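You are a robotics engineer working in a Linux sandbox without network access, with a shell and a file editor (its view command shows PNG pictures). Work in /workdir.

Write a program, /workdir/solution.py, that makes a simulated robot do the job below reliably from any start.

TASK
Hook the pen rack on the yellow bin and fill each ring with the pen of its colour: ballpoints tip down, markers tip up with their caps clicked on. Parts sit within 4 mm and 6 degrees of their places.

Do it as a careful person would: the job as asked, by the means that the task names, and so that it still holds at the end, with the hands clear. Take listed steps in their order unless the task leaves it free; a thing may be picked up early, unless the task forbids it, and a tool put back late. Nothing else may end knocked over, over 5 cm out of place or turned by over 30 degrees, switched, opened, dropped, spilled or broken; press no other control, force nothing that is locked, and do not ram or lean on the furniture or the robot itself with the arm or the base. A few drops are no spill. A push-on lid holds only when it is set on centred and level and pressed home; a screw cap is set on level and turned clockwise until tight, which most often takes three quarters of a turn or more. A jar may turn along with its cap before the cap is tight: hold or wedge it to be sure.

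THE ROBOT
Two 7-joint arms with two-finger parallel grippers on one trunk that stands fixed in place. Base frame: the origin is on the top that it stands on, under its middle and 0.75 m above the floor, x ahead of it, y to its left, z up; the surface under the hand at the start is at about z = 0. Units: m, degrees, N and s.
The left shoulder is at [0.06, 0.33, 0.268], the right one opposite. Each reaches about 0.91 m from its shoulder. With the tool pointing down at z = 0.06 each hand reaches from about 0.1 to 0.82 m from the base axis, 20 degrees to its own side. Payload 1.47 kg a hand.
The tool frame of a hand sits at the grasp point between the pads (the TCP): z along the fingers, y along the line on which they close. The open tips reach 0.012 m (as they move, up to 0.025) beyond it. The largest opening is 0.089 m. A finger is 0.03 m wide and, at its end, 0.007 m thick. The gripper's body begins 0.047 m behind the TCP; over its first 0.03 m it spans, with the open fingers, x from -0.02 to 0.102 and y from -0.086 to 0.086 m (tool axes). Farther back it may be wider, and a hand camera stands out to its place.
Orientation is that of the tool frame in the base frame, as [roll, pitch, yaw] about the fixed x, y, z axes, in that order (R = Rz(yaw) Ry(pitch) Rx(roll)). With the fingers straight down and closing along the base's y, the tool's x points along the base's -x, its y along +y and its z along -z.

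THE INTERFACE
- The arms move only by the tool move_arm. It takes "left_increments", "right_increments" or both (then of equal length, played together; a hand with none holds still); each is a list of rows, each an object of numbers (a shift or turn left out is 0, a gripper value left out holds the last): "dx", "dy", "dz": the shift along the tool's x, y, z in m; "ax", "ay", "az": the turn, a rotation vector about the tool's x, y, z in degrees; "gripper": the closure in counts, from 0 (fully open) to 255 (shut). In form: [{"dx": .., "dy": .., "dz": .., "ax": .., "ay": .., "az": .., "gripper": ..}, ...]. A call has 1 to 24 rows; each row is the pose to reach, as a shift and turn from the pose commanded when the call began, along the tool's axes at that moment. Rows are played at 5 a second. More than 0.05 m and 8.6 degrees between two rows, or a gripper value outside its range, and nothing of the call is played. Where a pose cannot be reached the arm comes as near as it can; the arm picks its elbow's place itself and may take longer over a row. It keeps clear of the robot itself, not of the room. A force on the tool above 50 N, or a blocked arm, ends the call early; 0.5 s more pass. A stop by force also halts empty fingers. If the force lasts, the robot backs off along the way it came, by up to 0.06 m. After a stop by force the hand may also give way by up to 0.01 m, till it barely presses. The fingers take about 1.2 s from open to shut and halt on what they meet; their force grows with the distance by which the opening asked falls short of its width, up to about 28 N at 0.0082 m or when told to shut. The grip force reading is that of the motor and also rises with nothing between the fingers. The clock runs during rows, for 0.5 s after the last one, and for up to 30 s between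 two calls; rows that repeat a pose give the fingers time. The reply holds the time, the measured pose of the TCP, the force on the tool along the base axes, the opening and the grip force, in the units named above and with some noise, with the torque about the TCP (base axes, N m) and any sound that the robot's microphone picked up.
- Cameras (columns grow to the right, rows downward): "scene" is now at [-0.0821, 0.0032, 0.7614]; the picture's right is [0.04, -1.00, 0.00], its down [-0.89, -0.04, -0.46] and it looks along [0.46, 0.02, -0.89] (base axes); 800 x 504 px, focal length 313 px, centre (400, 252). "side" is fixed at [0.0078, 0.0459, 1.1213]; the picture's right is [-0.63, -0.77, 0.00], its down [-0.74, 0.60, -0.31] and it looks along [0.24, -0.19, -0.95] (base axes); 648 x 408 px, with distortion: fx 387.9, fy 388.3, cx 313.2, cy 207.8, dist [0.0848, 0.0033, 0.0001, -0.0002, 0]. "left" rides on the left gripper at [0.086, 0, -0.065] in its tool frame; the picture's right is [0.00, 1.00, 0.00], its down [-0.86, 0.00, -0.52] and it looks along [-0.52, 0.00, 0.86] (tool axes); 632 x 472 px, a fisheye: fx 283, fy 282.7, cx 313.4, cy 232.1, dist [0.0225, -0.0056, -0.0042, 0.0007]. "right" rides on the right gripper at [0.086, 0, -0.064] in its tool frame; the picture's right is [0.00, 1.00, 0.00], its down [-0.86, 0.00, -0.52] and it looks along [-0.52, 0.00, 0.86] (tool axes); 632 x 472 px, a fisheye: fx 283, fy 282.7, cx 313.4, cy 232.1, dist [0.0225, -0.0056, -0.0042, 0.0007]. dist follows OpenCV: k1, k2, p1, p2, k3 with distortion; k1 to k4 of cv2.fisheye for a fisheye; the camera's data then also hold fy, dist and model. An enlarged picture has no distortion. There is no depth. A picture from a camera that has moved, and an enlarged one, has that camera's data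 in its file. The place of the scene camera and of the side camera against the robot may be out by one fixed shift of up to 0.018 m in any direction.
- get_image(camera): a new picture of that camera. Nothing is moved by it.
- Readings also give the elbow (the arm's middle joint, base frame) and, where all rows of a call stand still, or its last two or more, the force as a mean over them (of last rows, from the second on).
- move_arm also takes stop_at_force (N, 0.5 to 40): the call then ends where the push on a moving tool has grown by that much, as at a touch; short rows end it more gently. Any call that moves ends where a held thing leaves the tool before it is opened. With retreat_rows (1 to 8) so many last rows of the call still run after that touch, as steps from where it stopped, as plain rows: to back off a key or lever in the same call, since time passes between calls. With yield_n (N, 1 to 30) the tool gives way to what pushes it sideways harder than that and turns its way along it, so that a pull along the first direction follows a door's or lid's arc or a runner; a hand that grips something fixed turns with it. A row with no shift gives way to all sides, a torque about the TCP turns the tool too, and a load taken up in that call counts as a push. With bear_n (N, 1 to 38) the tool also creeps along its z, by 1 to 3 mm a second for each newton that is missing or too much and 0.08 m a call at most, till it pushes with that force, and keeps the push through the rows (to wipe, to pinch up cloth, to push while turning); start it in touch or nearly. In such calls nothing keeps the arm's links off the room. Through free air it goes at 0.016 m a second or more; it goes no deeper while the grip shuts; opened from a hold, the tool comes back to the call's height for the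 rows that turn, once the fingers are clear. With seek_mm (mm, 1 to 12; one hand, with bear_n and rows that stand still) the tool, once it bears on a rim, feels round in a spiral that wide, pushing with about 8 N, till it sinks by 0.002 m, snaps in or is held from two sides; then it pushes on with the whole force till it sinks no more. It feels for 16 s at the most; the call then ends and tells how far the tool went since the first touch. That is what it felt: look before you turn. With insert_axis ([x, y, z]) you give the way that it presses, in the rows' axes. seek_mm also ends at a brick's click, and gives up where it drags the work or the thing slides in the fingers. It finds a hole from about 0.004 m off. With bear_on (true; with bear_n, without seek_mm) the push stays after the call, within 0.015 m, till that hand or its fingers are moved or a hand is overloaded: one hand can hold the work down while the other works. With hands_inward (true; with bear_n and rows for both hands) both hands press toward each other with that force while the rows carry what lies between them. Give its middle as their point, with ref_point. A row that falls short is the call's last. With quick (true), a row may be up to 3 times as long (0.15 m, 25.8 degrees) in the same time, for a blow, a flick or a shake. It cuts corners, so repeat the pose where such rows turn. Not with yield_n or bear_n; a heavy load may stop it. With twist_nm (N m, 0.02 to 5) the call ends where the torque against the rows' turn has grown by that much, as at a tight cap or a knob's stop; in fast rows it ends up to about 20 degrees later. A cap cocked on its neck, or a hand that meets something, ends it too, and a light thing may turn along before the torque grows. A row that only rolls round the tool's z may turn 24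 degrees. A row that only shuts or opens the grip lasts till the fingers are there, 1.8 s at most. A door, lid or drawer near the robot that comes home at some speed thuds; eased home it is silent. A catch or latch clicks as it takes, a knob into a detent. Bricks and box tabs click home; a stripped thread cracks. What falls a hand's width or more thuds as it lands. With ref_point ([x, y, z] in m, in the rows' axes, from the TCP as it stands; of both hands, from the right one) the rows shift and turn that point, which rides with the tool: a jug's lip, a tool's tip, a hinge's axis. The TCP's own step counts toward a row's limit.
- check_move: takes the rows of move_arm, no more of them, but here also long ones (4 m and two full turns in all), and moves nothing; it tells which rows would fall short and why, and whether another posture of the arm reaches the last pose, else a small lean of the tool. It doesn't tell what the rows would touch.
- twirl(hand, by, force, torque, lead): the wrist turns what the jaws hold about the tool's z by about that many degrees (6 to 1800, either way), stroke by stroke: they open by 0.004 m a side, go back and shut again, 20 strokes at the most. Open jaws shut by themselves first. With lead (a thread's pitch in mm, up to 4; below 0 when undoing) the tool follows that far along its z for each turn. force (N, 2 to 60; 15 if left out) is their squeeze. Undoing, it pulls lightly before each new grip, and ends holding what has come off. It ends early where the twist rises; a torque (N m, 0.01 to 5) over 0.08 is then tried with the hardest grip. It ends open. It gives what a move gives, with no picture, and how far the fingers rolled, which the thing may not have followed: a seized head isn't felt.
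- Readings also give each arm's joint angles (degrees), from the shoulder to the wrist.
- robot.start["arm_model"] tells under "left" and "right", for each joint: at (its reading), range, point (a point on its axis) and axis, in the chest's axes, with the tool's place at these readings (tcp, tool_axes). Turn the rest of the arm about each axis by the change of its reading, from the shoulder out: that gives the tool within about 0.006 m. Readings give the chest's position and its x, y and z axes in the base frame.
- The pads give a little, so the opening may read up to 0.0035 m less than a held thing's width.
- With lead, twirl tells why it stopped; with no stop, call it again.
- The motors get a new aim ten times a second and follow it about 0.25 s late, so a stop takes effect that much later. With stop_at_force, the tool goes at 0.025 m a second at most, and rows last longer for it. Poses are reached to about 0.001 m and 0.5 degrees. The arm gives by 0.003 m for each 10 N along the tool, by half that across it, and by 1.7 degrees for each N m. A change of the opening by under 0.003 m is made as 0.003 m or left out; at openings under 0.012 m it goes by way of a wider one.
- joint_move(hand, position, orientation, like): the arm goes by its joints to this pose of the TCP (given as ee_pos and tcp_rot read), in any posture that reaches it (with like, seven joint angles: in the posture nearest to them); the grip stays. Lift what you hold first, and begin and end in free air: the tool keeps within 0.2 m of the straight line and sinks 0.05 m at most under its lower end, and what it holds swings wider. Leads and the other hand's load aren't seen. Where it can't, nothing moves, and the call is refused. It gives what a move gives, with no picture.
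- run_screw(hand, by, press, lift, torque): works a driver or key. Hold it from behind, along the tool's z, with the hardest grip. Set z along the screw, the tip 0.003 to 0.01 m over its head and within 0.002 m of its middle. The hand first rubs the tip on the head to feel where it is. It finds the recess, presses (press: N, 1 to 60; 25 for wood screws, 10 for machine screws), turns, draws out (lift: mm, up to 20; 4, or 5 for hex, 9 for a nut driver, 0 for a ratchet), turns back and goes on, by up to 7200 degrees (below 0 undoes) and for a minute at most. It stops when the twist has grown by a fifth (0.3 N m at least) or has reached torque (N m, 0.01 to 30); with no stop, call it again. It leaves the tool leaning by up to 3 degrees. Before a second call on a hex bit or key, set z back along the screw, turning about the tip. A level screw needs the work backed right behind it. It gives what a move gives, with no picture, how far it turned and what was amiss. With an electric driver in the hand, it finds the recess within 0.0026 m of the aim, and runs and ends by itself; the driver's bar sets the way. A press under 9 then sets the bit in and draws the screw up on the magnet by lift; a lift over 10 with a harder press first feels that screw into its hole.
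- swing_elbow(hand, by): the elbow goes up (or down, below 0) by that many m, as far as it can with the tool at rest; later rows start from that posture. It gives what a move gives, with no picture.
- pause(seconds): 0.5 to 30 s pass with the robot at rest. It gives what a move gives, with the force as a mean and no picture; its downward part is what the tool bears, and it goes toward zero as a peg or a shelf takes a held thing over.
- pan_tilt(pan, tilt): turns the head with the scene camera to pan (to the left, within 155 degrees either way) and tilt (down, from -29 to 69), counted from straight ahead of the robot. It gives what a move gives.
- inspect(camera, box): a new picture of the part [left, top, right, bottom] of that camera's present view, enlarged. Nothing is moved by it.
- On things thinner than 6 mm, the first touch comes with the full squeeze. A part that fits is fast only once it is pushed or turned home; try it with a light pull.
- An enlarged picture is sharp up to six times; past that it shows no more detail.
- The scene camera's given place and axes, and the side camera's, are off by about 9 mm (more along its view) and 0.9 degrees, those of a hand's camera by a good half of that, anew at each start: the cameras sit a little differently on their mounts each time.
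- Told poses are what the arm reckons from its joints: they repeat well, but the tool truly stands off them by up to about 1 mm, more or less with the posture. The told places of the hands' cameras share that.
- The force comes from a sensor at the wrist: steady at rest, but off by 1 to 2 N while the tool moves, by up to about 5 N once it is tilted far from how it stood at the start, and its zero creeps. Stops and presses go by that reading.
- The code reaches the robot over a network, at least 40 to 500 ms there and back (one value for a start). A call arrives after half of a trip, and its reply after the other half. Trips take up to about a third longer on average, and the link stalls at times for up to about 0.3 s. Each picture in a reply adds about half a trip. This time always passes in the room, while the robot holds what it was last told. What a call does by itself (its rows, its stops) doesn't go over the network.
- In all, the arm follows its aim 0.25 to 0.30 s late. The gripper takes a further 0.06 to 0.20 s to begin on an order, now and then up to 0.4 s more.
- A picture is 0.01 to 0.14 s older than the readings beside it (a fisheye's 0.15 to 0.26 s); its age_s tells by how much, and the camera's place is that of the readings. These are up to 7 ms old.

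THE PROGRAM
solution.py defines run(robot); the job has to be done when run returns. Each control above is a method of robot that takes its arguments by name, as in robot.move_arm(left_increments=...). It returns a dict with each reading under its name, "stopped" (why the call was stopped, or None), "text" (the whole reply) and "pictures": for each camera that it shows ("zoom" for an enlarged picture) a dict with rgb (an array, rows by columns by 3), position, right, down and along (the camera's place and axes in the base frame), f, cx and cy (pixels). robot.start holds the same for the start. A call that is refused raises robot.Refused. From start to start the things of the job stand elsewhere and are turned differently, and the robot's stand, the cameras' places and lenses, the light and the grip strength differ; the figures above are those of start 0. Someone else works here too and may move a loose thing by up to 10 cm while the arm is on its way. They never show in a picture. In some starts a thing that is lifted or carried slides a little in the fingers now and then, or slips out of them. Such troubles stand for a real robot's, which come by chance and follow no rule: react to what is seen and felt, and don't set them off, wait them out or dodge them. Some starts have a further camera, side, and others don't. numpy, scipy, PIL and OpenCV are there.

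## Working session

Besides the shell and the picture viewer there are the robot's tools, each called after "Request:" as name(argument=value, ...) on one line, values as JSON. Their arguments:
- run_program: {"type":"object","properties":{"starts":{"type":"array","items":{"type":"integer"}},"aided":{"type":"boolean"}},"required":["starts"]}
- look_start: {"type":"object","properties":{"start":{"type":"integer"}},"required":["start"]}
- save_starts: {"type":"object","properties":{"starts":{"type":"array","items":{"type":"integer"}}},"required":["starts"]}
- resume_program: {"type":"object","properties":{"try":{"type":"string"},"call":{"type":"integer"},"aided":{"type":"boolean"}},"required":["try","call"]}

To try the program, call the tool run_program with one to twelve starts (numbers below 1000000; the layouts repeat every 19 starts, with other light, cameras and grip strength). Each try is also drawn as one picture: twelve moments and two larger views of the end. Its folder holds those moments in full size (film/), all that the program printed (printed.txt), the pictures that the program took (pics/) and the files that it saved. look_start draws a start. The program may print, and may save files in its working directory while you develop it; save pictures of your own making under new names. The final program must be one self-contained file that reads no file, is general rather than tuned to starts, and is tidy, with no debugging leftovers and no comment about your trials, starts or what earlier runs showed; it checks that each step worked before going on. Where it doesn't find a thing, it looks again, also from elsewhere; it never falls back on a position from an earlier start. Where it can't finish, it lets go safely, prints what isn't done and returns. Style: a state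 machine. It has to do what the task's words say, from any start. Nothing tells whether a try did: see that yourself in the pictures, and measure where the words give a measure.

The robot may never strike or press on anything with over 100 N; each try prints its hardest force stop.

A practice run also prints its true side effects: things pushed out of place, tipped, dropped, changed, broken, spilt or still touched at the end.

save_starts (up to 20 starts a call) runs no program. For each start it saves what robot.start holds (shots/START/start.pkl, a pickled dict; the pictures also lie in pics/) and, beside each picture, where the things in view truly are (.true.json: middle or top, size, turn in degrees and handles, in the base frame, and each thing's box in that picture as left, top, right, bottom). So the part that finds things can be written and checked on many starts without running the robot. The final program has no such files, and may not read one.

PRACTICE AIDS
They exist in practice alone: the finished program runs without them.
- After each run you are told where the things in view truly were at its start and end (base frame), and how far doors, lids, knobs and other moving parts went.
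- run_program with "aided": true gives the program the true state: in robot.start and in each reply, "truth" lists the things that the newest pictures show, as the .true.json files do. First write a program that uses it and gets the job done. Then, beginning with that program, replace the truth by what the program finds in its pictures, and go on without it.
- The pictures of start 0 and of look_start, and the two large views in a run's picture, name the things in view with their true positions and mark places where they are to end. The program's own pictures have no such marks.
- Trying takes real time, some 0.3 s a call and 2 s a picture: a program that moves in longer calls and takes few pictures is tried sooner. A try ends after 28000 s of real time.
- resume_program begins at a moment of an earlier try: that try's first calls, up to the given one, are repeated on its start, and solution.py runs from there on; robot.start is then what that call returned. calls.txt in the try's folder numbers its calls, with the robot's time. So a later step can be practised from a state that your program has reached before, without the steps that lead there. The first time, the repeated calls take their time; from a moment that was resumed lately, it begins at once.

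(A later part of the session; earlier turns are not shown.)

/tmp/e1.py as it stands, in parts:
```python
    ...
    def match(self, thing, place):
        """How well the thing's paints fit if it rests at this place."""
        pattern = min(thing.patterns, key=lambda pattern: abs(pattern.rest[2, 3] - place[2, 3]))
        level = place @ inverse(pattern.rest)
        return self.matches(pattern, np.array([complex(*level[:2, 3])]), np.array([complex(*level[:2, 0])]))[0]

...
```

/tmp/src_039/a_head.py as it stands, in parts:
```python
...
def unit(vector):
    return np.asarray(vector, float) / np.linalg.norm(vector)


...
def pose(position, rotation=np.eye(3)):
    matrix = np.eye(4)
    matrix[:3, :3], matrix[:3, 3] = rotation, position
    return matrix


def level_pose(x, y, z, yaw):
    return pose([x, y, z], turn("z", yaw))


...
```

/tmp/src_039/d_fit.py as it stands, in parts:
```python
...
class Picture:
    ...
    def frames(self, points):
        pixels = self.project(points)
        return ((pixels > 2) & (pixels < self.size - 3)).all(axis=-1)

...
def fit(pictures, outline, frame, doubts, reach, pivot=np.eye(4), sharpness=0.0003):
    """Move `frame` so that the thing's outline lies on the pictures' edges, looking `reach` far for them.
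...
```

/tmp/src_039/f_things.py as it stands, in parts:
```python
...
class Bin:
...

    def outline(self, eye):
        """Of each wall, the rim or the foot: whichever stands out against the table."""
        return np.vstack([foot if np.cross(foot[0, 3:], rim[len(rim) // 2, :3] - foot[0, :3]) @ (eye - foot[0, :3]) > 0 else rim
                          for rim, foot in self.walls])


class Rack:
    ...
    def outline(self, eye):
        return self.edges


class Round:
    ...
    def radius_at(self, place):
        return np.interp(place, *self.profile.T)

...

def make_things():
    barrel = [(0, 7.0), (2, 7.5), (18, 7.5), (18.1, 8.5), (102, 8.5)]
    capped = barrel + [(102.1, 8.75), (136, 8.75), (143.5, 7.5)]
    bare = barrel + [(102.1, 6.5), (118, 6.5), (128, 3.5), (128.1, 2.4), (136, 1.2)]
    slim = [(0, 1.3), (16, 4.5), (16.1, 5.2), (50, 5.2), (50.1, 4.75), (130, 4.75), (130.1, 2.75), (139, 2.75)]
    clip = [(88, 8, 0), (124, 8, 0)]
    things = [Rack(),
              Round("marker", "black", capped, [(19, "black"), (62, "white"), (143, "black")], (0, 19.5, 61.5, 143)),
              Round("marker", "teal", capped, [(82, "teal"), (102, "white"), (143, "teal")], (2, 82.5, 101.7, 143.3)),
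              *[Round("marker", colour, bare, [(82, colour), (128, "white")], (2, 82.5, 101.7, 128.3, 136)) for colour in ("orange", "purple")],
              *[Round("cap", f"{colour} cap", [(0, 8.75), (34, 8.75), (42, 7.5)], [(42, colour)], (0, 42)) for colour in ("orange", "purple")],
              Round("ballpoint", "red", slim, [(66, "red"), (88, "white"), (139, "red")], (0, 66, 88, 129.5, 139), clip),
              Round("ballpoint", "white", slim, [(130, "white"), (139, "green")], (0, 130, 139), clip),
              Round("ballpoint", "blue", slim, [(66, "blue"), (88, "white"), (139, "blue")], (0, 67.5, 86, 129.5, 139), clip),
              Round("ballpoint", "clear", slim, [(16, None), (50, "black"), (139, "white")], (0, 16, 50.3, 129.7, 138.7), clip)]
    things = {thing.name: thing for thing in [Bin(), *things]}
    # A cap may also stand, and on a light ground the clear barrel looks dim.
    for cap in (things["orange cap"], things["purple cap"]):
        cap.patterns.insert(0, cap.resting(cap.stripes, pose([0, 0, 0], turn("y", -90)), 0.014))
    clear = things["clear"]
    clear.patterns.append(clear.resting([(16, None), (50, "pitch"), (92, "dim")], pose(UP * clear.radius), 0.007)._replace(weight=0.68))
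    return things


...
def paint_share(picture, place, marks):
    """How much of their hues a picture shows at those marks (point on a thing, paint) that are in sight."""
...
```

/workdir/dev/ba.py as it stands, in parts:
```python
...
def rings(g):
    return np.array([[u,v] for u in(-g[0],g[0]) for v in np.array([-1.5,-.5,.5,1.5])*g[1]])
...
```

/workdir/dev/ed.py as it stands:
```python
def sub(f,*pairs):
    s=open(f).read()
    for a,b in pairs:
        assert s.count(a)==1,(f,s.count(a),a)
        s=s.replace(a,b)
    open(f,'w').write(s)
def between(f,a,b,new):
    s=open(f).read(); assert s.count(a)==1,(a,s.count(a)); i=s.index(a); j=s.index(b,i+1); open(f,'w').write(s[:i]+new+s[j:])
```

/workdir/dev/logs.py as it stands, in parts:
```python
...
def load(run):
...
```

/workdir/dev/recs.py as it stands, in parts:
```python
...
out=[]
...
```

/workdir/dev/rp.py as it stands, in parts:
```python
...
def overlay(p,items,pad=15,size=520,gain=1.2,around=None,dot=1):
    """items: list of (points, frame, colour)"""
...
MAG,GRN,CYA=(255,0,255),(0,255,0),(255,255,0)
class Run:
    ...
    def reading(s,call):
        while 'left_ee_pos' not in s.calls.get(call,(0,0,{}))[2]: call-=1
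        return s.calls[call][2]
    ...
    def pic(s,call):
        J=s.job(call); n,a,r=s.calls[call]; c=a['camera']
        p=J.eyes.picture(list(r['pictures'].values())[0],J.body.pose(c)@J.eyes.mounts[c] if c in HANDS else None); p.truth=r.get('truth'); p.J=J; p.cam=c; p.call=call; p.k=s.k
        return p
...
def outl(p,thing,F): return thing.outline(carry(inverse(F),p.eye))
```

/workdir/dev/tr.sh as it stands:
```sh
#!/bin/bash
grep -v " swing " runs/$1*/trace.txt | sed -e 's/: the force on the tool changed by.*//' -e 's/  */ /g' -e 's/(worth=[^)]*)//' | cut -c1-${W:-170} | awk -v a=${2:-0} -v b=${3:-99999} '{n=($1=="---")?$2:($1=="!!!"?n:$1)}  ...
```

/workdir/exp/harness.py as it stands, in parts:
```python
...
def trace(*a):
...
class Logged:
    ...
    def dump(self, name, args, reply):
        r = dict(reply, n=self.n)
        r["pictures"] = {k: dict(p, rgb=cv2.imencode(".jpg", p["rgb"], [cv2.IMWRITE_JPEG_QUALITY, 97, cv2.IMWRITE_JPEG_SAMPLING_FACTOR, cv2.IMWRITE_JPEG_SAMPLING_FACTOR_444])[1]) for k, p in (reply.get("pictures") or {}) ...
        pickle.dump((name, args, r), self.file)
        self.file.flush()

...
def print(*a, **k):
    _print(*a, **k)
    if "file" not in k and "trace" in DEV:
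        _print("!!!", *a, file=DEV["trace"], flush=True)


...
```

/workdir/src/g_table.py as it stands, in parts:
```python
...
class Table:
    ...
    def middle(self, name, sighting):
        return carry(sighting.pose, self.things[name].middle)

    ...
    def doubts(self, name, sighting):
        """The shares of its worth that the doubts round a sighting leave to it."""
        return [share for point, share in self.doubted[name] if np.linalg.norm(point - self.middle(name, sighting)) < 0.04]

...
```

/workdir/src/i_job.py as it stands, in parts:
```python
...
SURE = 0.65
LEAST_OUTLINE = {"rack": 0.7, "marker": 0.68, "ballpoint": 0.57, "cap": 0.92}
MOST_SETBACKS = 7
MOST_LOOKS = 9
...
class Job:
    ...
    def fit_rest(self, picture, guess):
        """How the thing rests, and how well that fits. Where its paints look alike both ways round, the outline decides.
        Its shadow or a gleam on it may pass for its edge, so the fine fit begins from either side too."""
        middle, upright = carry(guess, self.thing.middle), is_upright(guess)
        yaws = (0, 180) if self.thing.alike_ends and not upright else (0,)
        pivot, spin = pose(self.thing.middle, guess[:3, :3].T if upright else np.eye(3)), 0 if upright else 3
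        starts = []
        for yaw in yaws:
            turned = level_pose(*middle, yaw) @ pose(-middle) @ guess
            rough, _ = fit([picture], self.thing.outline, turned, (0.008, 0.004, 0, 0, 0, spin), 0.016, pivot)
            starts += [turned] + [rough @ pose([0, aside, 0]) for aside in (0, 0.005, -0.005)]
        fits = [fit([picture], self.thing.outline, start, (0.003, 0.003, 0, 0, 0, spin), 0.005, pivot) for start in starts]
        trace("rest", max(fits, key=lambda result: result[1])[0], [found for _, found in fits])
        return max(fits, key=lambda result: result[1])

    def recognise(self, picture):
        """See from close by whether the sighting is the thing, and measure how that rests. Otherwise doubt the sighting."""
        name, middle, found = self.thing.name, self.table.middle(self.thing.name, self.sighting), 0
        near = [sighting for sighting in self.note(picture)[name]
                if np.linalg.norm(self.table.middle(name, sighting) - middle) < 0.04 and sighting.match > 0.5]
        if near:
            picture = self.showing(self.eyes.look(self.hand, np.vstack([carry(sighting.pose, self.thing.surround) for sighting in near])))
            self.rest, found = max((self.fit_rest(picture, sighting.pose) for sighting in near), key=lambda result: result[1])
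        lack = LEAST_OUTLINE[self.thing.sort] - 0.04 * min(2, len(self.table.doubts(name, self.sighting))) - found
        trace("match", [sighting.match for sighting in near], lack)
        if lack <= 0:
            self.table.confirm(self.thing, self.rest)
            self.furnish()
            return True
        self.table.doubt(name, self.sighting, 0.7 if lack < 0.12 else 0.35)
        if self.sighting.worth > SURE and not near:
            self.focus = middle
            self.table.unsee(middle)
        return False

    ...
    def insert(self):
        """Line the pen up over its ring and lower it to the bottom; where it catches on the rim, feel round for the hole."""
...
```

```bash
cd /workdir && grep " rack \| bin " runs/041_start329/trace.txt | grep -v "^---" | sed 's/  */ /g' | cut -c1-130 | awk '$1>280 && $1<560'; W=170 dev/tr.sh 041_start328 353 720 | grep -v " route \| rest \|--- .* find \|--- .* approach" | cut -c1-150 | head -130
```

```text
 289 rack <[379.7 -29.1 114. ] rv[ 0. 0. -89.2] yaw-89.2> 0.8428 0.9696
 304 rack <[378.4 -30.1 114. ] rv[ 0. 0. -89.4] yaw-89.4> 0.8509 0.8754
 323 rack <[379.1 -30.6 114. ] rv[ 0. 0. -89.4] yaw-89.4> 0.8841 0.9482
 327 rack <[379.4 -30.3 114. ] rv[ 0. 0. -89.4] yaw-89.4> 0.9139 0.8429
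 338 rack <[379.3 -30.2 114. ] rv[ 0. 0. -89.3] yaw-89.3> 0.9134 0.9057
 532 rack <[383.2 -4. 114. ] rv[ -0. -0. -91.8] yaw-91.8> 0.4860 0.3204
 538 rack <[374.6 -10.4 114. ] rv[ 0. 0. -78.4] yaw-78.4> 0.8178 0.8500
 543 rack <[375.7 -7.8 114. ] rv[ 0. 0. -78.1] yaw-78.1> 0.7829 0.7810
 548 rack <[376. -7.9 114. ] rv[ 0. 0. -78.] yaw-78.0> 0.7927 0.8838
 558 rack <[375.3 -7.8 114. ] rv[ 0. 0. -78.1] yaw-78.1> 0.8558 0.9142
 353 rack <[379.5 373.6 114. ] rv[ 0. 0. -89.4] yaw-89.4> 0.7865 0.8813
 353 check <[1.7 0.3 0.9] rv[ 0. 0.8 -1.6] yaw-1.6> 0.7410
--- 353 t=496 real=701,48,223M choose blue left
 353 sighting <[267.7 369.2 5.2] rv[ -0. -0. -100.] yaw-100.0> 0.7782 (np.float64(19.779772858788192), 'left', 'pinch')
--- 358 t=506 real=711,49,223M examine clear left
 362 match [0.9260] 0.0312
 362 sighting <[267.6 371.5 5.2] rv[ -0. -0. -100.] yaw-100.0> 0.9507 (np.float64(18.55066957040697), 'left', 'pinch')
--- 363 t=510 real=720,50,223M examine clear left
 367 match [0.9441 0.6880] 0.0140
 367 sighting <[551.6 162.6 5.2] rv[ 0. 0. 88.] yaw88.0> 0.6568 (np.float64(2.158209390091088), 'left', 9)
--- 371 t=522 real=738,52,223M examine clear left
 373 match [] 0.5700
 373 sighting <[466.4 337.9 5.2] rv[ -0. -0. -92.] yaw-92.0> 0.6651 []
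--- 373 t=523 real=742,52,223M peer clear left
 376 match [] 0.5700
 376 look at [0.45 0.25 0. ]
 379 sighting <[545.2 367.4 5.2] rv[ 0. 0. -76.] yaw-76.0> 0.6329 (np.float64(1.3528554203516725), 'left', 9)
--- 380 t=535 real=759,54,223M examine clear left
 382 match [] 0.5700
 382 sighting <[466.8 272.4 5.2] rv[ 0. 0. 88.] yaw88.0> 0.6699 []
--- 382 t=536 real=763,55,223M peer clear left
 385 match [] 0.5700
 385 sighting <[550.8 426.3 5.2] rv[ -0. -0. -92.] yaw-92.0> 0.6848 (np.float64(1.385457612991938), 'left', 9)
--- 386 t=542 real=771,56,223M examine clear left
 390 match [0.7703] 0.0038
 390 sighting <[607.8 152.4 5.2] rv[ 0. 0. -88.] yaw-88.0> 0.6328 []
--- 390 t=544 real=777,57,223M peer clear left
 394 match [] 0.5700
 394 look at [0.4 0.35 0. ]
 398 sighting <[293.6 -41.6 5.2] rv[0. 0. 4.] yaw4.0> 0.6097 (np.float64(1.184798828249539), 'left', 9)
--- 400 t=561 real=798,59,223M examine clear left
 402 match [] 0.5700
 402 sighting <[454.3 173.5 5.2] rv[ 0. 0. 12.] yaw12.0> 0.6054 (np.float64(12.334324323704685), 'left', 'relay')
--- 403 t=568 real=808,61,223M examine clear left
 407 match [0.8740 0.5381] 0.1316
 407 sighting <[567.9 416.1 5.2] rv[ -0. -0. -176.] yaw-176.0> 0.5845 (np.float64(13.318472661184883), 'left', 'relay')
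--- 409 t=577 real=822,63,223M examine clear left
 411 match [] 0.5700
--- 411 t=578 real=826,63,223M scout clear left
 422 sighting <[627.6 338.3 5.2] rv[ 0. 0. -88.] yaw-88.0> 0.5815 []
--- 422 t=591 real=846,65,223M peer clear left
 426 match [] 0.5700
 426 sighting <[457.1 49.6 5.2] rv[ -0. -0. -104.] yaw-104.0> 0.5813 (np.float64(1.148678763446556), 'left', 9)
--- 430 t=605 real=863,67,223M examine clear left
 432 match [] 0.5700
 432 look at [0.75 0.2 0. ]
 432 sighting <[195. -1.7 5.2] rv[ 0. 0. -84.] yaw-84.0> 0.5935 (np.float64(1.5127878013905196), 'left', 0)
--- 435 t=613 real=874,69,223M examine clear left
 437 match [] 0.5700
 437 sighting <[633.2 404.2 5.2] rv[ 0. 0. -32.] yaw-32.0> 0.5436 []
--- 437 t=614 real=877,69,223M peer clear left
 437 sighting <[198.4 -67.6 5.2] rv[ 0. 0. 88.] yaw88.0> 0.5492 (np.float64(1.5270060364987135), 'left', 9)
--- 439 t=620 real=884,70,223M examine clear left
 441 match [] 0.5700
 441 sighting <[319.9 -22.2 5.2] rv[ 0. 0. 100.] yaw100.0> 0.5374 (np.float64(1.3039314830804856), 'left', 0)
--- 442 t=624 real=890,72,223M examine clear left
 444 match [] 0.5700
 444 sighting <[429.5 78.4 5.2] rv[ 0. 0. 112.] yaw112.0> 0.5371 (np.float64(1.1891897850417017), 'left', 0)
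--- 446 t=629 real=898,74,223M examine clear left
 448 match [] 0.5700
 448 sighting <[506.4 176.4 5.2] rv[ 0. 0. 176.] yaw176.0> 0.5827 (np.float64(13.266614069620879), 'left', 'relay')
--- 449 t=634 real=906,75,223M examine clear left
 451 match [] 0.5700
 451 sighting <[298.1 -19.6 5.2] rv[ 0. 0. 20.] yaw20.0> 0.5959 (np.float64(1.0030902769368977), 'left', 9)
--- 452 t=639 real=913,77,223M examine clear left
 454 match [] 0.5700
 454 sighting <[343.4 -0.2 5.2] rv[ 0. 0. 180.] yaw180.0> 0.7237 (np.float64(1.215843563809857), 'left', 9)
--- 455 t=646 real=921,78,223M examine clear left
 457 match [] 0.5700
 457 look at [0.3 0. 0. ]
 460 sighting <[ 327.7 -230.2 5.2] rv[ 0. 0. 88.] yaw88.0> 0.6149 (np.float64(1.4826240438950002), 'left', 9)
--- 461 t=657 real=937,80,223M examine clear left
 465 match [0.8176] 0.2412
 465 sighting <[ 454.6 -132.2 5.2] rv[ 0. 0. 96.] yaw96.0> 0.7017 (np.float64(0.8371383937034964), 'left', 9)
--- 466 t=663 real=946,82,223M examine clear left
 468 match [] 0.5700
--- 468 t=664 real=949,83,223M scout clear left
 485 sighting <[296.2 38.2 5.2] rv[ 0. 0. 12.] yaw12.0> 0.5141 (np.float64(1.5055317539199522), 'right', 16)
--- 487 t=695 real=985,87,223M examine clear right
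 489 match [] 0.5700
 489 look at [ 0.6 -0.35 0. ]
--- 496 t=706 real=1002,89,223M scout clear right
 507 sighting <[440.7 55.1 5.2] rv[ 0. 0. 28.] yaw28.0> 0.5772 (np.float64(1.8581922902185108), 'left', 0)
--- 515 t=734 real=1035,93,223M examine clear left
 517 match [] 0.5700
 517 sighting <[552.5 418.9 5.2] rv[ -0. -0. -92.] yaw-92.0> 0.6800 (np.float64(1.2677340616474368), 'left', 9)
--- 519 t=742 real=1045,94,223M examine clear left
 523 match [0.8571] -0.0225
 523 grip (kind=9 opening=0.0235 cost=0.1898) <[70.5 0. 22.3] rv[179.4 0. -14.1] yaw0.0>
--- 523 t=745 real=1051,95,223M grasp clear left
 526 stopped stopped in row 7 (left hand)
 526 touch -0.0004
!!! clear: it is not in the fingers
--- 528 t=753 real=1058,95,223M recover clear left
--- 530 t=758 real=1061,95,223M relocate clear left
 536 rack <[377.4 372.9 114. ] rv[ 0. 0. -89.4] yaw-89.4> 0.5478 0.9254
 536 look at [0.45 0.35 0. ]
 539 sighting <[466.7 326. 5.2] rv[ -0. -0. -92.] yaw-92.0> 0.6058 []
--- 539 t=766 real=1076,97,223M peer clear left
 542 match [] 0.5700
 542 sighting <[467.3 274.3 5.2] rv[ 0. 0. 88.] yaw88.0> 0.6559 []
--- 542 t=769 real=1081,97,223M peer clear left
 545 match [] 0.5700
 545 sighting <[555.7 424.6 5.2] rv[ -0. -0. -168.] yaw-168.0> 0.6581 (np.float64(13.288250625243288), 'left', 'relay')
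--- 548 t=779 real=1093,98,223M examine clear left
 550 match [] 0.5700
 550 sighting <[513. 413.7 5.2] rv[ 0. 0. 168.] yaw168.0> 0.5915 []
--- 550 t=780 real=1095,98,223M peer clear left
 553 match [] 0.5700
 553 sighting <[457.4 420.5 5.2] rv[0. 0. 4.] yaw4.0> 0.5849 (np.float64(2.085413323006746), 'left', 16)
--- 554 t=787 real=1104,100,223M examine clear left
 558 match [0.9524] 0.1134
 558 sighting <[607.7 139.8 5.2] rv[ 0. 0. -88.] yaw-88.0> 0.6911 []
--- 558 t=790 real=1110,100,223M peer clear left
 558 look at [0.35 0.35 0. ]
 562 sighting <[452.6 173.6 5.2] rv[ 0. 0. 12.] yaw12.0> 0.5528 (np.float64(12.450702788877942), 'left', 'relay')
--- 564 t=800 real=1123,102,223M examine clear left
 568 match [0.5971 0.8790] 0.1316
 568 sighting <[551.7 166.1 5.2] rv[ 0. 0. 88.] yaw88.0> 0.6207 (np.float64(1.8634831714593547), 'left', 0)
--- 570 t=810 real=1137,104,223M examine clear left
 572 match [] 0.5700
 572 sighting <[457.4 420.5 5.2] rv[0. 0. 4.] yaw4.0> 0.5849 (np.float64(2.004249044533271), 'left', 16)
--- 575 t=816 real=1144,105,223M examine clear left
 579 match [0.8635] 0.0551
 579 sighting <[556.2 429.8 5.2] rv[ -0. -0. -92.] yaw-92.0> 0.6588 (np.float64(1.567884301994112), 'left', 16)
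--- 582 t=824 real=1155,107,223M examine clear left
 586 match [0.8739 0.5286] -0.0042
 586 grip (kind=16 opening=0.0235 cost=0.6000) <[73.7 0. 23.4] rv[178.2 0. -25.1] yaw0.0>
--- 586 t=827 real=1162,108,223M grasp clear left
 589 stopped stopped in row 7 (left hand)
```

```bash
cd /workdir && cat dev/rp.py; cat src/d_fit.py src/e_eyes.py
```

```text
import sys,glob; sys.path.insert(0,'dev')
from lib import *
_h=open('exp/harness.py').read(); exec(_h[:_h.index('def trace(')])
def overlay(p,items,pad=15,size=520,gain=1.2,around=None,dot=1):
    """items: list of (points, frame, colour)"""
    pxs=[(p.project(carry(F,pts[:,:3])),p.shows(carry(F,pts[:,:3])),c) for pts,F,c in items]
    al=np.vstack([q[p.frames(carry(F,pts[:,:3]))] for (q,_,_),(pts,F,c) in zip(pxs,items)]) if around is None else p.project(around)
    if around is False or not len(al): al=np.array([[0,0],[2000,2000]])
    lo=np.maximum(al.min(0)-pad,0).astype(int); hi=np.minimum(al.max(0)+pad,p.data['rgb'].shape[1::-1]).astype(int)
    im=bright(p.data['rgb'][lo[1]:hi[1],lo[0]:hi[0]],gain,0.8); s=size/max(im.shape[:2]); im=cv2.resize(im,None,fx=s,fy=s,interpolation=cv2.INTER_CUBIC)
    for px,sh,c in pxs:
        for q,v in zip(px,sh): cv2.circle(im,tuple(np.rint(((q-lo+0.5)*s-0.5)*8).astype(int).clip(-30000,30000)),int(dot*8),c if v else (90,90,90),-1,cv2.LINE_AA,3)
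    return im
MAG,GRN,CYA=(255,0,255),(0,255,0),(255,255,0)
class Run:
    def __init__(s,name):
        s.name=os.path.basename(glob.glob(f'runs/{name}*')[0]); s.k=int(s.name.split('start')[-1].split('_')[0]); s.L=load(s.name); s.start=s.L[0][2]
        s.calls={r.get('n',-1):(n,a,r) for n,a,r in s.L}; s.S=[]; f=open(f'runs/{s.name}/states.pkl','rb')
        s.mounts=None
        while True:
            try: s.S.append(pickle.load(f))
            except EOFError: break
    def recal(s):
        st=pickle.load(open(f'shots/{s.k}/start.pkl','rb')) if s.start['pictures']['left']['rgb'].max()==0 else s.start; E=Eyes(None)
        for h in HANDS: E.calibrate(h,st['pictures'][h])
        s.mounts=E.mounts; return s
    def reading(s,call):
        while 'left_ee_pos' not in s.calls.get(call,(0,0,{}))[2]: call-=1
        return s.calls[call][2]
    def job(s,call,after=False):
        st=[x for x in s.S if x[0]>=call][0] if after else [x for x in s.S if x[0]<call or x is s.S[0]][-1]
        J=Job(Fake(s.start)); restore(J,st[2]); J.body.reading=s.reading(call); J.state=st[1]
        if s.mounts: J.eyes.mounts=s.mounts
        return J
    def pic(s,call):
        J=s.job(call); n,a,r=s.calls[call]; c=a['camera']
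        p=J.eyes.picture(list(r['pictures'].values())[0],J.body.pose(c)@J.eyes.mounts[c] if c in HANDS else None); p.truth=r.get('truth'); p.J=J; p.cam=c; p.call=call; p.k=s.k
        return p
    def pics(s,state=None,name=None):
        out=[]
        for c,(n,a,r) in s.calls.items():
            if n in('get_image','inspect') and r.get('pictures'):
                st=[x for x in s.S if x[0]<c or x is s.S[0]][-1]; th=st[2]['job']['thing']
                if (state is None or st[1] in state.split()) and (name is None or (th and th[1] in name.split(','))): out.append(c)
        return out
def outl(p,thing,F): return thing.outline(carry(inverse(F),p.eye))


# ---------------------------------------------------------------- pictures, and fitting outlines to them

GAMMA = 2.1


class Picture:
    """A picture with its camera's pose (axes right, down, along) and the balls and boxes that may hide things in it."""

    def __init__(self, data, frame=None):
        self.data = data
        axes = Rotation.from_matrix(np.column_stack([data["right"], data["down"], data["along"]])).as_matrix()
        self.frame = pose(data["position"], axes) if frame is None else frame
        self.eye = self.frame[:3, 3]
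        self.blinds, self.screens = NO_BALLS, []
        self.light = cv2.GaussianBlur((data["rgb"].astype(np.float32) / 255) ** GAMMA, (0, 0), 0.6)
        self.size = np.array(self.light.shape[1::-1])
        self.focal, self.centre = np.array([data["f"], data.get("fy", data["f"])]), np.array([data["cx"], data["cy"]])
        if data.get("model") == "fisheye":
            self.angles = np.linspace(0, 1.08, 600)
            self.radii = self.angles * np.polyval([*data["dist"][::-1], 1], self.angles ** 2)
        else:
            self.angles = np.linspace(0, 1.2, 1200)
            self.radii = np.tan(self.angles)

    def behind(self, balls=NO_BALLS, boxes=()):
        """The same picture, knowing that these hide things too."""
        picture = copy.copy(self)
        picture.blinds = np.vstack([self.blinds, balls[np.linalg.norm(balls[:, :3] - self.eye, axis=1) > balls[:, 3] + 0.02]])
        picture.screens = [*self.screens, *boxes]
        return picture

    def project(self, points):
        local = (points - self.eye) @ self.frame[:3, :3]
        off_axis = np.hypot(local[..., 0], local[..., 1]) + 1e-9
        radii = np.interp(np.arctan2(off_axis, local[..., 2]), self.angles, self.radii, right=9.0)
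        return self.centre + self.focal * local[..., :2] * (radii / off_axis)[..., None]

    def rays(self, pixels):
        flat = (pixels - self.centre) / self.focal
        radii = np.linalg.norm(flat, axis=-1, keepdims=True) + 1e-9
        angles = np.interp(radii, self.radii, self.angles)
        return np.concatenate([flat / radii * np.sin(angles), np.cos(angles)], axis=-1) @ self.frame[:3, :3].T

    def frames(self, points):
        pixels = self.project(points)
        return ((pixels > 2) & (pixels < self.size - 3)).all(axis=-1)

    def shows(self, points):
        distances = np.linalg.norm(points - self.eye, axis=-1, keepdims=True)
        toward = self.blinds[:, :3] - self.eye
        along = ((points - self.eye) / distances).astype(np.float32) @ toward.T.astype(np.float32)
        hidden = (along < distances) & (along > np.sqrt((toward ** 2).sum(axis=1) - self.blinds[:, 3] ** 2))
        shown = self.frames(points) & ~hidden.any(axis=-1)
        for box in self.screens:
            start, ways = carry(inverse(box.frame), self.eye), (points - self.eye) @ box.frame[:3, :3] + 1e-12
            enters, leaves = np.sort([(side * box.half - start) / ways for side in (-1, 1)], axis=0)
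            shown &= enters.max(axis=-1) > np.minimum(leaves.min(axis=-1), 1)
        return shown

    def sample(self, points):
        """Colours, in proportion to the light, at a two-dimensional array of points."""
        return cv2.remap(self.light, self.project(points).astype(np.float32), None, cv2.INTER_LINEAR, borderMode=cv2.BORDER_REPLICATE)

    def log_colours(self, points):
        return np.log(255 * self.sample(points) ** (1 / GAMMA) + 15)


def units(vectors):
    return vectors / (np.linalg.norm(vectors, axis=-1, keepdims=True) + 1e-12)


def strokes(segments, spacing):
    """Points along straight segments, each followed by the segment's direction."""
    rows = []
    for start, end in np.asarray(segments, float):
        count = max(2, round(np.linalg.norm(end - start) / spacing))
        rows += [np.r_[start + (end - start) * (step + 0.5) / count, unit(end - start)] for step in range(count)]
    return np.array(rows)


def best_step(strength, slopes, middle, spread, random):
    """The step that puts most outline points on strong edges, by a narrowing random search."""
    mean, rows = np.zeros(len(spread)), np.arange(len(strength))
    for _ in range(12):
        steps = random.multivariate_normal(mean, spread, 500)
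        columns = np.clip(np.rint(steps @ slopes.T).astype(int) + strength.shape[1] // 2, 0, strength.shape[1] - 1)
        scores = strength[rows, columns].mean(axis=1) - 0.002 * ((steps + middle) ** 2).sum(axis=1)
        elite = steps[np.argsort(-scores)[:40]]
        mean, spread = elite.mean(axis=0), 0.75 * np.atleast_2d(np.cov(elite.T)) + 0.25 * spread
    return mean


def fit(pictures, outline, frame, doubts, reach, pivot=np.eye(4), sharpness=0.0003):
    """Move `frame` so that the thing's outline lies on the pictures' edges, looking `reach` far for them.

    `outline(eye)` gives points and their directions along the edges, in the thing's frame. `doubts` tells how far off
    the three shifts and three turns (degrees) of its `pivot` may be. Gives the pose and the share of the outline found."""
    scale = np.r_[doubts[:3], np.radians(doubts[3:])]
    free, random = np.flatnonzero(scale), np.random.default_rng(0)
    moved, found = np.zeros(len(free)), 0.0
    for blur in np.geomspace(max(reach / 8, sharpness), sharpness, 5):
        strength, slopes = [], []
        for picture in pictures:
            eye = carry(inverse(frame), picture.eye)
            points, along = np.hsplit(outline(eye), 2)
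            seen = picture.shows(carry(frame, points))
            points, across = points[seen], units(np.cross(along, points - eye))[seen]
            if len(points):
                pitch = np.maximum(blur, 0.8 * np.linalg.norm(points - eye, axis=1, keepdims=True) / picture.focal[0]) / 5
                colours = picture.sample(carry(frame, points[:, None] + np.arange(-60, 61)[:, None] * (pitch * across)[:, None]))
                colours /= colours[:, 40:81].mean(axis=1, keepdims=True) + 0.01
                change = np.linalg.norm(gaussian_filter1d(colours, 3, axis=1, order=1), axis=2) * 7.5
                strength.append(gaussian_filter1d(change / (change + 0.6), 3, axis=1))
                points, across = carry(inverse(pivot), points), across @ pivot[:3, :3]
                slopes.append((np.c_[across, np.cross(points, across)] * scale)[:, free] / pitch)
        if sum(map(len, strength)) < 12:
            return frame, 0.0
        strength, slopes = np.vstack(strength), np.vstack(slopes)
        strength -= np.median(strength, axis=1, keepdims=True)
        spread = np.linalg.inv(np.eye(len(free)) + slopes.T @ slopes / len(slopes) / 25 ** 2)
        step = best_step(strength, slopes, moved, spread, random)
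        moved += step
        change = np.zeros(6)
        change[free] = step * scale[free]
        frame = frame @ pivot @ pose(change[:3], Rotation.from_rotvec(change[3:]).as_matrix()) @ inverse(pivot)
        columns = np.clip(np.rint(slopes @ step).astype(int) + 60, 0, 120)
        found = np.mean(strength[np.arange(len(columns)), columns] > 0.1)
    return frame, found


# ---------------------------------------------------------------- the cameras

# Outline of an open finger as its hand's camera sees it, in tool axes (mm).
FINGER_EDGES = np.array([[(15.8, 46.9, 10.8), (15.9, 50.4, 10.8)], [(16.1, 51.5, 9.0), (16.3, 51.3, -3.0)],
                         [(8.3, 58.3, -13.3), (8.3, 58.3, -24.3)], [(10.0, 44.4, 11.6), (-10.0, 44.4, 11.6)],
                         [(-14.5, 44.4, 8.0), (-14.5, 44.4, -20.0)], [(13.5, 60.6, -35.7), (9.6, 64.2, -35.1)]]) / 1000
PALM = Box(pose([0.004, 0, -0.07]), np.array([0.0237, 0.043, 0.023]), 0)


class Eyes:
    """Takes pictures, and knows where the hands' cameras really sit."""

    def __init__(self, body):
        self.body = body
        self.mounts = {hand: CAMERA_MOUNT for hand in HANDS}

    def calibrate(self, hand, data):
        """Find the camera's place on the hand from where it sees the open fingers."""
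        fingers = strokes(np.vstack([FINGER_EDGES, FINGER_EDGES * [1, -1, 1]]), 0.001)
        tool, found = fit([Picture(data, CAMERA_MOUNT)], lambda eye: fingers, np.eye(4), (0.004, 0.004, 0.007, 0.35, 0.35, 0.35), 0.015)
        if found > 0.75:
            self.mounts[hand] = inverse(tool) @ CAMERA_MOUNT
        return found > 0.75

    def picture(self, data, frame):
        """A picture that knows which parts of it the robot hides."""
        balls = [MAST_BALLS]
        for hand, chain in self.body.chains.items():
            middles, radii = chain.balls(self.body.posture(hand)[None], np.zeros((0, 4)))
            balls += [np.c_[middles[0], radii], carry_balls(self.body.pose(hand), gripper_balls(self.body.opening(hand)))]
        palms = [Box(self.body.pose(hand) @ PALM.frame, PALM.half, 0) for hand in HANDS]
        return Picture(data, frame).behind(np.vstack(balls), palms)

    def look(self, camera, around=None):
        """A new picture; with `around`, enlarged to the part that shows these points."""
        frame = None
        if camera in HANDS:
            self.body.act("pause", seconds=0.5)
            frame = self.body.pose(camera) @ self.mounts[camera]
        if around is None:
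            return self.picture(self.body.act("get_image", camera=camera)["pictures"][camera], frame)
        whole = Picture(self.body.views[camera], frame)
        pixels = whole.project(around)
        low = np.clip(pixels.min(axis=0) - 12, 0, whole.size - 60)
        high = np.clip(pixels.max(axis=0) + 12, low + 60, whole.size)
        return self.picture(self.body.act("inspect", camera=camera, box=[int(edge) for edge in (*low, *high)])["pictures"]["zoom"], frame)
```

```bash
cd /workdir && cat > /tmp/v1.py <<'E'
import sys; sys.path.insert(0,'dev')
from rp import *
recs=[r for r in pickle.load(open('/tmp/recs.pkl','rb'))]
R=Run('041_start328'); ims=[]
L=[l for l in open('runs/041_start328/trace.txt') if ' rest ' in l and int(l.split()[0]) in (362,367,523,586)]
print(''.join(L))
import re
for l in L:
    m=re.match(r'\s*(\d+) rest <\[(.*?)\] rv\[(.*?)\].*> \[(.*)\]',l)
    F=pose(np.array(m[2].split(),float)/1000,Rotation.from_rotvec(np.array(m[3].split(),float),degrees=True).as_matrix())
    p=R.pic(int(m[1])); T=make_things()['clear']
    ims.append(overlay(p,[(outl(p,T,F),F,MAG)],size=400,dot=0.8))
H=max(i.shape[0] for i in ims)
cv2.imwrite('dev/m.png',np.hstack([np.pad(i,((0,H-i.shape[0]),(0,4),(0,0))) for i in ims]))
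E
python3 /tmp/v1.py
```

```text
    362 rest <[262.5 372.1   5.2] rv[ -0.  -0. -97.] yaw-97.0> [0.5342 0.5297 0.5297 0.5388]
    367 rest <[262.6 372.    5.2] rv[ -0.  -0. -97.] yaw-97.0> [0.5114 0.5160 0.5114 0.5114]
    367 rest <[262.5 372.    5.2] rv[ -0.  -0. -97.] yaw-97.0> [0.5160 0.5114 0.5114 0.5160]
    523 rest <[552.  432.5   5.2] rv[  0.    0.  -89.6] yaw-89.6> [0.5479 0.5297 0.5479 0.5525]
    586 rest <[552.3 431.5   5.2] rv[  0.    0.  -89.6] yaw-89.6> [0.5205 0.5160 0.5342 0.5342]
    586 rest <[543.  285.9   5.2] rv[ 0.   0.  90.3] yaw90.3> [0.1689 0.1735 0.2648 0.1598]
```

View /workdir/dev/m.png

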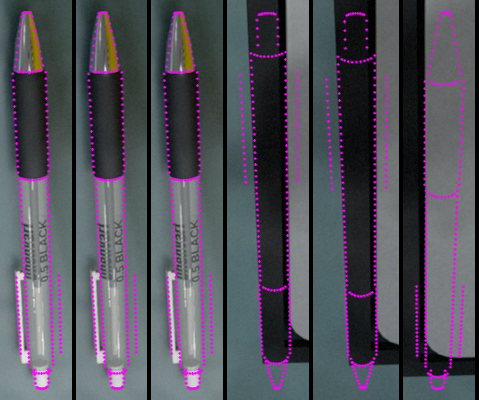

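```bash
cd /workdir && python3 dev/recs.py | tail -4 && cat > /tmp/v2.py <<'E'
import sys; sys.path.insert(0,'dev')
from rp import *
recs=pickle.load(open('/tmp/recs.pkl','rb')); T=make_things(); cur=None; out=[]
for r in recs:
    if r['name']=='rack': continue
    if cur is None or cur.name!=r['run']: cur=Run(r['run'])
    try: p=cur.pic(r['call'])
    except Exception as e: continue
    if p.data['rgb'].max()==0: continue
    t=T[r['name']]; n=9*len(t.marks)
    r['rims']=fit([p],lambda e:t.outline(e)[-n:],r['pose'],(0.0005,0,0,0,0,0),0.002)[1]
    r['flanks']=fit([p],lambda e:t.outline(e)[:-n],r['pose'],(0,0.0003,0,0,0,0),0.002)[1]
    out.append(r)
pickle.dump(out,open('/tmp/recs2.pkl','wb'))
for n in T:
    for tr in (True,False):
        R=[r for r in out if r['name']==n and r['true']==tr]
        if not R: continue
        R.sort(key=lambda r:(r['rims']+r['flanks'])*(1 if tr else -1))
        print(n,tr,len(R),' '.join(f"{r['found']:.2f}/{r['rims']:.2f}/{r['flanks']:.2f}" for r in R[:9]), 'med rims',np.median([r['rims'] for r in R]).round(2))
E
timeout 550 python3 /tmp/v2.py
```

```text
red 67 true low [0.58 0.65 0.65 0.66 0.68 0.68 0.68] med 0.74 | other 0 []
white 66 true low [0.64 0.69 0.7  0.74 0.75 0.76 0.76] med 0.85 | other 0 []
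blue 73 true low [0.47 0.47 0.52 0.61 0.62 0.63 0.63] med 0.71 | other 0 []
clear 129 true low [0.52 0.53 0.54 0.55 0.55 0.57 0.57] med 0.7 | other 29 [0.53 0.54 0.55 0.55 0.57 0.6  0.61 0.69]
black True 70 0.78/0.75/0.77 0.76/0.78/0.75 0.80/0.75/0.81 0.78/0.83/0.73 0.80/0.75/0.82 0.78/0.81/0.77 0.79/0.81/0.77 0.84/0.75/0.83 0.80/0.81/0.80 med rims 0.93
teal True 74 0.74/0.75/0.73 0.81/0.81/0.77 0.85/0.75/0.87 0.83/0.83/0.82 0.87/0.78/0.88 0.88/0.78/0.89 0.88/0.81/0.88 0.88/0.81/0.89 0.93/0.75/0.96 med rims 0.96
orange True 67 0.74/0.76/0.70 0.81/0.93/0.74 0.82/0.89/0.79 0.77/1.00/0.70 0.87/0.89/0.85 0.82/1.00/0.78 0.84/1.00/0.78 0.89/0.93/0.86 0.86/1.00/0.81 med rims 1.0
purple True 62 0.61/0.44/0.66 0.79/0.71/0.80 0.83/0.76/0.86 0.72/1.00/0.63 0.74/1.00/0.65 0.74/1.00/0.65 0.85/0.82/0.84 0.79/0.89/0.78 0.82/0.89/0.78 med rims 0.98
purple False 10 0.82/0.84/0.84 0.81/0.87/0.81 0.80/0.84/0.82 0.78/0.80/0.82 0.81/0.80/0.81 0.39/0.38/0.40 0.41/0.27/0.46 0.39/0.22/0.47 0.38/0.24/0.43 med rims 0.59
orange cap True 63 0.97/0.89/1.00 0.97/0.94/1.00 1.00/0.94/1.00 0.98/0.94/1.00 1.00/0.94/1.00 1.00/0.94/1.00 0.98/0.94/1.00 0.98/0.94/1.00 1.00/0.94/1.00 med rims 1.0
orange cap False 25 0.87/0.72/0.93 0.85/0.72/0.90 0.83/0.61/0.93 0.85/0.61/0.93 0.82/0.61/0.90 0.85/0.56/0.95 0.83/0.56/0.95 0.83/0.56/0.95 0.85/0.56/0.95 med rims 0.5
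purple cap True 62 0.93/0.72/1.00 0.93/0.78/0.95 0.97/0.83/1.00 0.98/0.83/1.00 0.97/0.89/0.98 0.97/0.89/1.00 0.97/0.89/1.00 0.97/0.89/1.00 0.97/0.94/0.98 med rims 1.0
purple cap False 14 1.00/1.00/1.00 1.00/1.00/1.00 1.00/1.00/1.00 1.00/1.00/1.00 1.00/1.00/1.00 0.62/0.83/0.52 0.67/0.72/0.62 0.58/0.78/0.50 0.62/0.72/0.55 med rims 0.75
red True 67 0.58/0.42/0.64 0.65/0.51/0.67 0.68/0.51/0.71 0.66/0.62/0.68 0.68/0.67/0.66 0.65/0.71/0.64 0.68/0.71/0.66 0.73/0.64/0.74 0.68/0.73/0.66 med rims 0.73
white True 66 0.79/0.52/0.79 0.80/0.56/0.81 0.77/0.59/0.79 0.75/0.67/0.76 0.77/0.67/0.78 0.80/0.63/0.82 0.80/0.67/0.79 0.81/0.63/0.83 0.80/0.67/0.82 med rims 1.0
blue True 73 0.47/0.33/0.52 0.47/0.38/0.51 0.52/0.73/0.44 0.62/0.58/0.62 0.61/0.56/0.64 0.65/0.56/0.66 0.63/0.58/0.66 0.65/0.60/0.67 0.67/0.56/0.71 med rims 0.73
clear True 129 0.57/0.64/0.53 0.57/0.64/0.56 0.59/0.67/0.56 0.61/0.67/0.57 0.52/0.80/0.44 0.61/0.67/0.59 0.54/0.82/0.44 0.58/0.73/0.54 0.61/0.69/0.60 med rims 0.84
clear False 29 0.61/0.27/0.70 0.60/0.24/0.69 0.47/0.40/0.51 0.48/0.40/0.50 0.48/0.38/0.51 0.50/0.38/0.50 0.57/0.22/0.66 0.54/0.22/0.60 0.55/0.18/0.64 med rims 0.2
```

```bash
cd /workdir && cat > /tmp/v3.py <<'E'
import sys; sys.path.insert(0,'dev')
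from rp import *
recs=pickle.load(open('/tmp/recs2.pkl','rb')); T=make_things(); ims=[]
for r in recs:
    if r['true'] and r['name'] in('blue','red','purple') and (r['found']<0.6 or r['rims']<0.5):
        p=Run(r['run']).pic(r['call']); t=T[r['name']]; print(r['run'],r['call'],r['name'],round(r['found'],2),round(r['rims'],2),r['pose'][:2,3].round(4))
        im=overlay(p,[(outl(p,t,r['pose']),r['pose'],GRN)],size=400,dot=0.8)
        if im.shape[1]>im.shape[0]: im=np.rot90(im).copy()
        ims.append(im)
H=max(i.shape[0] for i in ims)
cv2.imwrite('dev/m.png',np.hstack([np.pad(i,((0,H-i.shape[0]),(0,4),(0,0))) for i in ims]))
E
python3 /tmp/v3.py
```

```text
033_start204 187 purple 0.61 0.44 [ 0.2879 -0.3142]
035_start212 427 blue 0.47 0.38 [0.4394 0.0871]
035_start212 432 blue 0.47 0.33 [0.4392 0.0871]
035_start212 458 blue 0.52 0.73 [0.311  0.0361]
037_start232 312 red 0.58 0.42 [0.4914 0.0307]
```

View /workdir/dev/m.png

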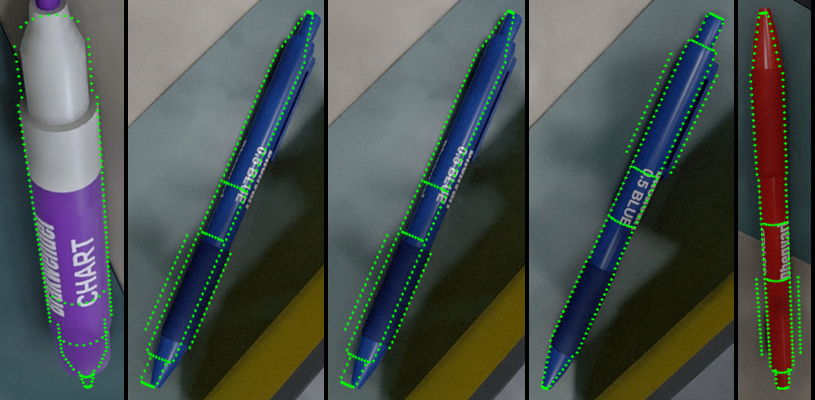

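```bash
cd /workdir && python3 - <<'E'
import sys; sys.path.insert(0,'dev')
from ed import *
sub('src/f_things.py',
('''    def outline(self, eye):
        return self.edges
''','''    def outline(self, eye):
        return self.edges

    rims = outline
'''))
between('src/f_things.py','''    def outline(self, eye):
        distance = np.linalg.norm(eye[1:])''','''def make_things''','''    def flanks(self, eye):
        """Its edges to either side, as seen from there."""
        distance, aside = np.linalg.norm(eye[1:]), unit(np.cross([1, 0, 0], eye))
        places, radii = self.sides[:, :1] * [1, 0, 0], self.sides[:, 1:2]
        reach = radii / np.sqrt(np.maximum(0.1, 1 - (radii / distance) ** 2))
        return np.vstack([np.c_[places + reach * side, self.sides[:, 3:4] * [1, 0, 0] + self.sides[:, 4:5] * side] for side in (-aside, aside)])

    def rims(self, eye):
        """The edges that run across it, as seen from there."""
        toward, angles, edges = unit(eye * [0, 1, 1]), np.linspace(-0.9, 0.9, 9)[:, None], []
        aside = np.cross([1, 0, 0], toward)
        for mark in self.marks:
            end_on = (mark == self.marks[0] and eye[0] < 0) or (mark == self.marks[-1] and eye[0] > self.length)
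            facing = -toward if end_on else toward
            points = [mark, 0, 0] + self.radius_at(mark) * (np.cos(angles) * facing + np.sin(angles) * aside)
            edges.append(np.c_[points, np.cos(angles) * aside - np.sin(angles) * facing])
        return np.vstack(edges)

    def outline(self, eye):
        return np.vstack([self.flanks(eye), self.rims(eye)])


''')
sub('src/i_job.py',
('"ballpoint": 0.57, "cap": 0.92}\n','"ballpoint": 0.5, "cap": 0.92}\nLEAST_RIMS = 0.5\n'),
('''"""How the thing rests, and how well that fits. Where its paints look alike both ways round, the outline decides.
        Its shadow or a gleam on it may pass for its edge, so the fine fit begins from either side too."""''',
'''"""How the thing rests, and how much too little of its outline or of its rims is found. Where its paints look alike both ways
        round, the outline decides. Its shadow or a gleam on it may pass for its edge, so the fine fit begins from either side too."""'''),
('''        trace("rest", max(fits, key=lambda result: result[1])[0], [found for _, found in fits])
        return max(fits, key=lambda result: result[1])
''','''        place, found = max(fits, key=lambda result: result[1])
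        _, rims = fit([picture], self.thing.rims, place, (0.0005, 0, 0, 0, 0, 0), 0.002)
        trace("rest", place, [found for _, found in fits])
        trace("rims", rims)
        return place, max(LEAST_OUTLINE[self.thing.sort] - found, LEAST_RIMS - rims)
'''),
('name, middle, found = self.thing.name, self.table.middle(self.thing.name, self.sighting), 0','name, middle, lack = self.thing.name, self.table.middle(self.thing.name, self.sighting), 1'),
('self.rest, found = max((self.fit_rest(picture, sighting.pose) for sighting in near), key=lambda result: result[1])','self.rest, lack = min((self.fit_rest(picture, sighting.pose) for sighting in near), key=lambda result: result[1])'),
('lack = LEAST_OUTLINE[self.thing.sort] - 0.04 * min(2, len(self.table.doubts(name, self.sighting))) - found','lack -= 0.03 * min(2, len(self.table.doubts(name, self.sighting)))'),
)
E
cat dev/lib.py | head -20
cat > /tmp/v4.py <<'E'
import sys; sys.path.insert(0,'dev')
from rp import *
R=Run('041_start329'); T=make_things(); F=level_pose(0.3793,-0.0302,0.114,-89.3); G=level_pose(0.3757,-0.0078,0.114,-78.1)
for c,(n,a,r) in R.calls.items():
    if 338<c<540 and n=='get_image':
        p=R.pic(c); m=sum(T['rack'].rings.values(),[])
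        if p.frames(F[:3,3]): print(c,a['camera'],R.reading(c)['time'],round(paint_share(p,F,m),2),round(paint_share(p,G,m),2))
E
python3 /tmp/v4.py | tr '\n' ';'
```

```text
import sys,pickle,os; sys.path.insert(0,'dev')
exec(''.join(open(f).read() for f in sorted(__import__('glob').glob('src/*.py'))))
from cam import bright
from mont import mont
from logs import load
def trace(*a): pass
TRUTH=pickle.load(open('dev/truth.pkl','rb'))
class Fake:
    def __init__(s,start): s.start=start
def start_pictures(k,cams=('scene','left','right')):
    s=pickle.load(open(f'shots/{k}/start.pkl','rb')); b=Body(Fake(s)); E=Eyes(b); out=[]
    for c in cams:
        if c in HANDS: E.calibrate(c,s['pictures'][c])
        out.append(Picture(s['pictures'][c],b.pose(c)@E.mounts[c] if c in HANDS else None,E.blinds())); out[-1].cam=c; out[-1].k=k
    return out
def run_pictures(run):
    L=load(run); b=Body(Fake(L[0][2])); E=Eyes(b); out=[]
    for h in HANDS: E.calibrate(h,L[0][2]['pictures'][h])
    for i,(n,a,r) in enumerate(L):
        if 'left_ee_pos' in r: b.reading=r
342 right 542.7 0.95 0.14;345 right 546.2 0.8 0.14;348 right 550.7 0.94 0.14;352 right 557.0 0.58 0.12;364 left 575.8 0.53 0.11;399 left 629.6 0.78 0.07;404 left 636.8 0.63 0.3;417 right 658.3 0.06 0.3;420 right 663.0 0.62 0.11;423 right 666.0 0.5 0.07;426 right 669.1 0.48 0.07;457 right 727.2 0.26 0.11;484 right 776.7 0.85 0.22;490 right 786.5 0.09 0.65;506 right 834.0 0.04 0.06;509 right 840.0 0.3 0.3;512 right 843.7 0.18 0.27;518 right 862.0 0.08 0.03;534 right 887.9 0.01 0.47;538 right 893.1 0.13 0.8;
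```

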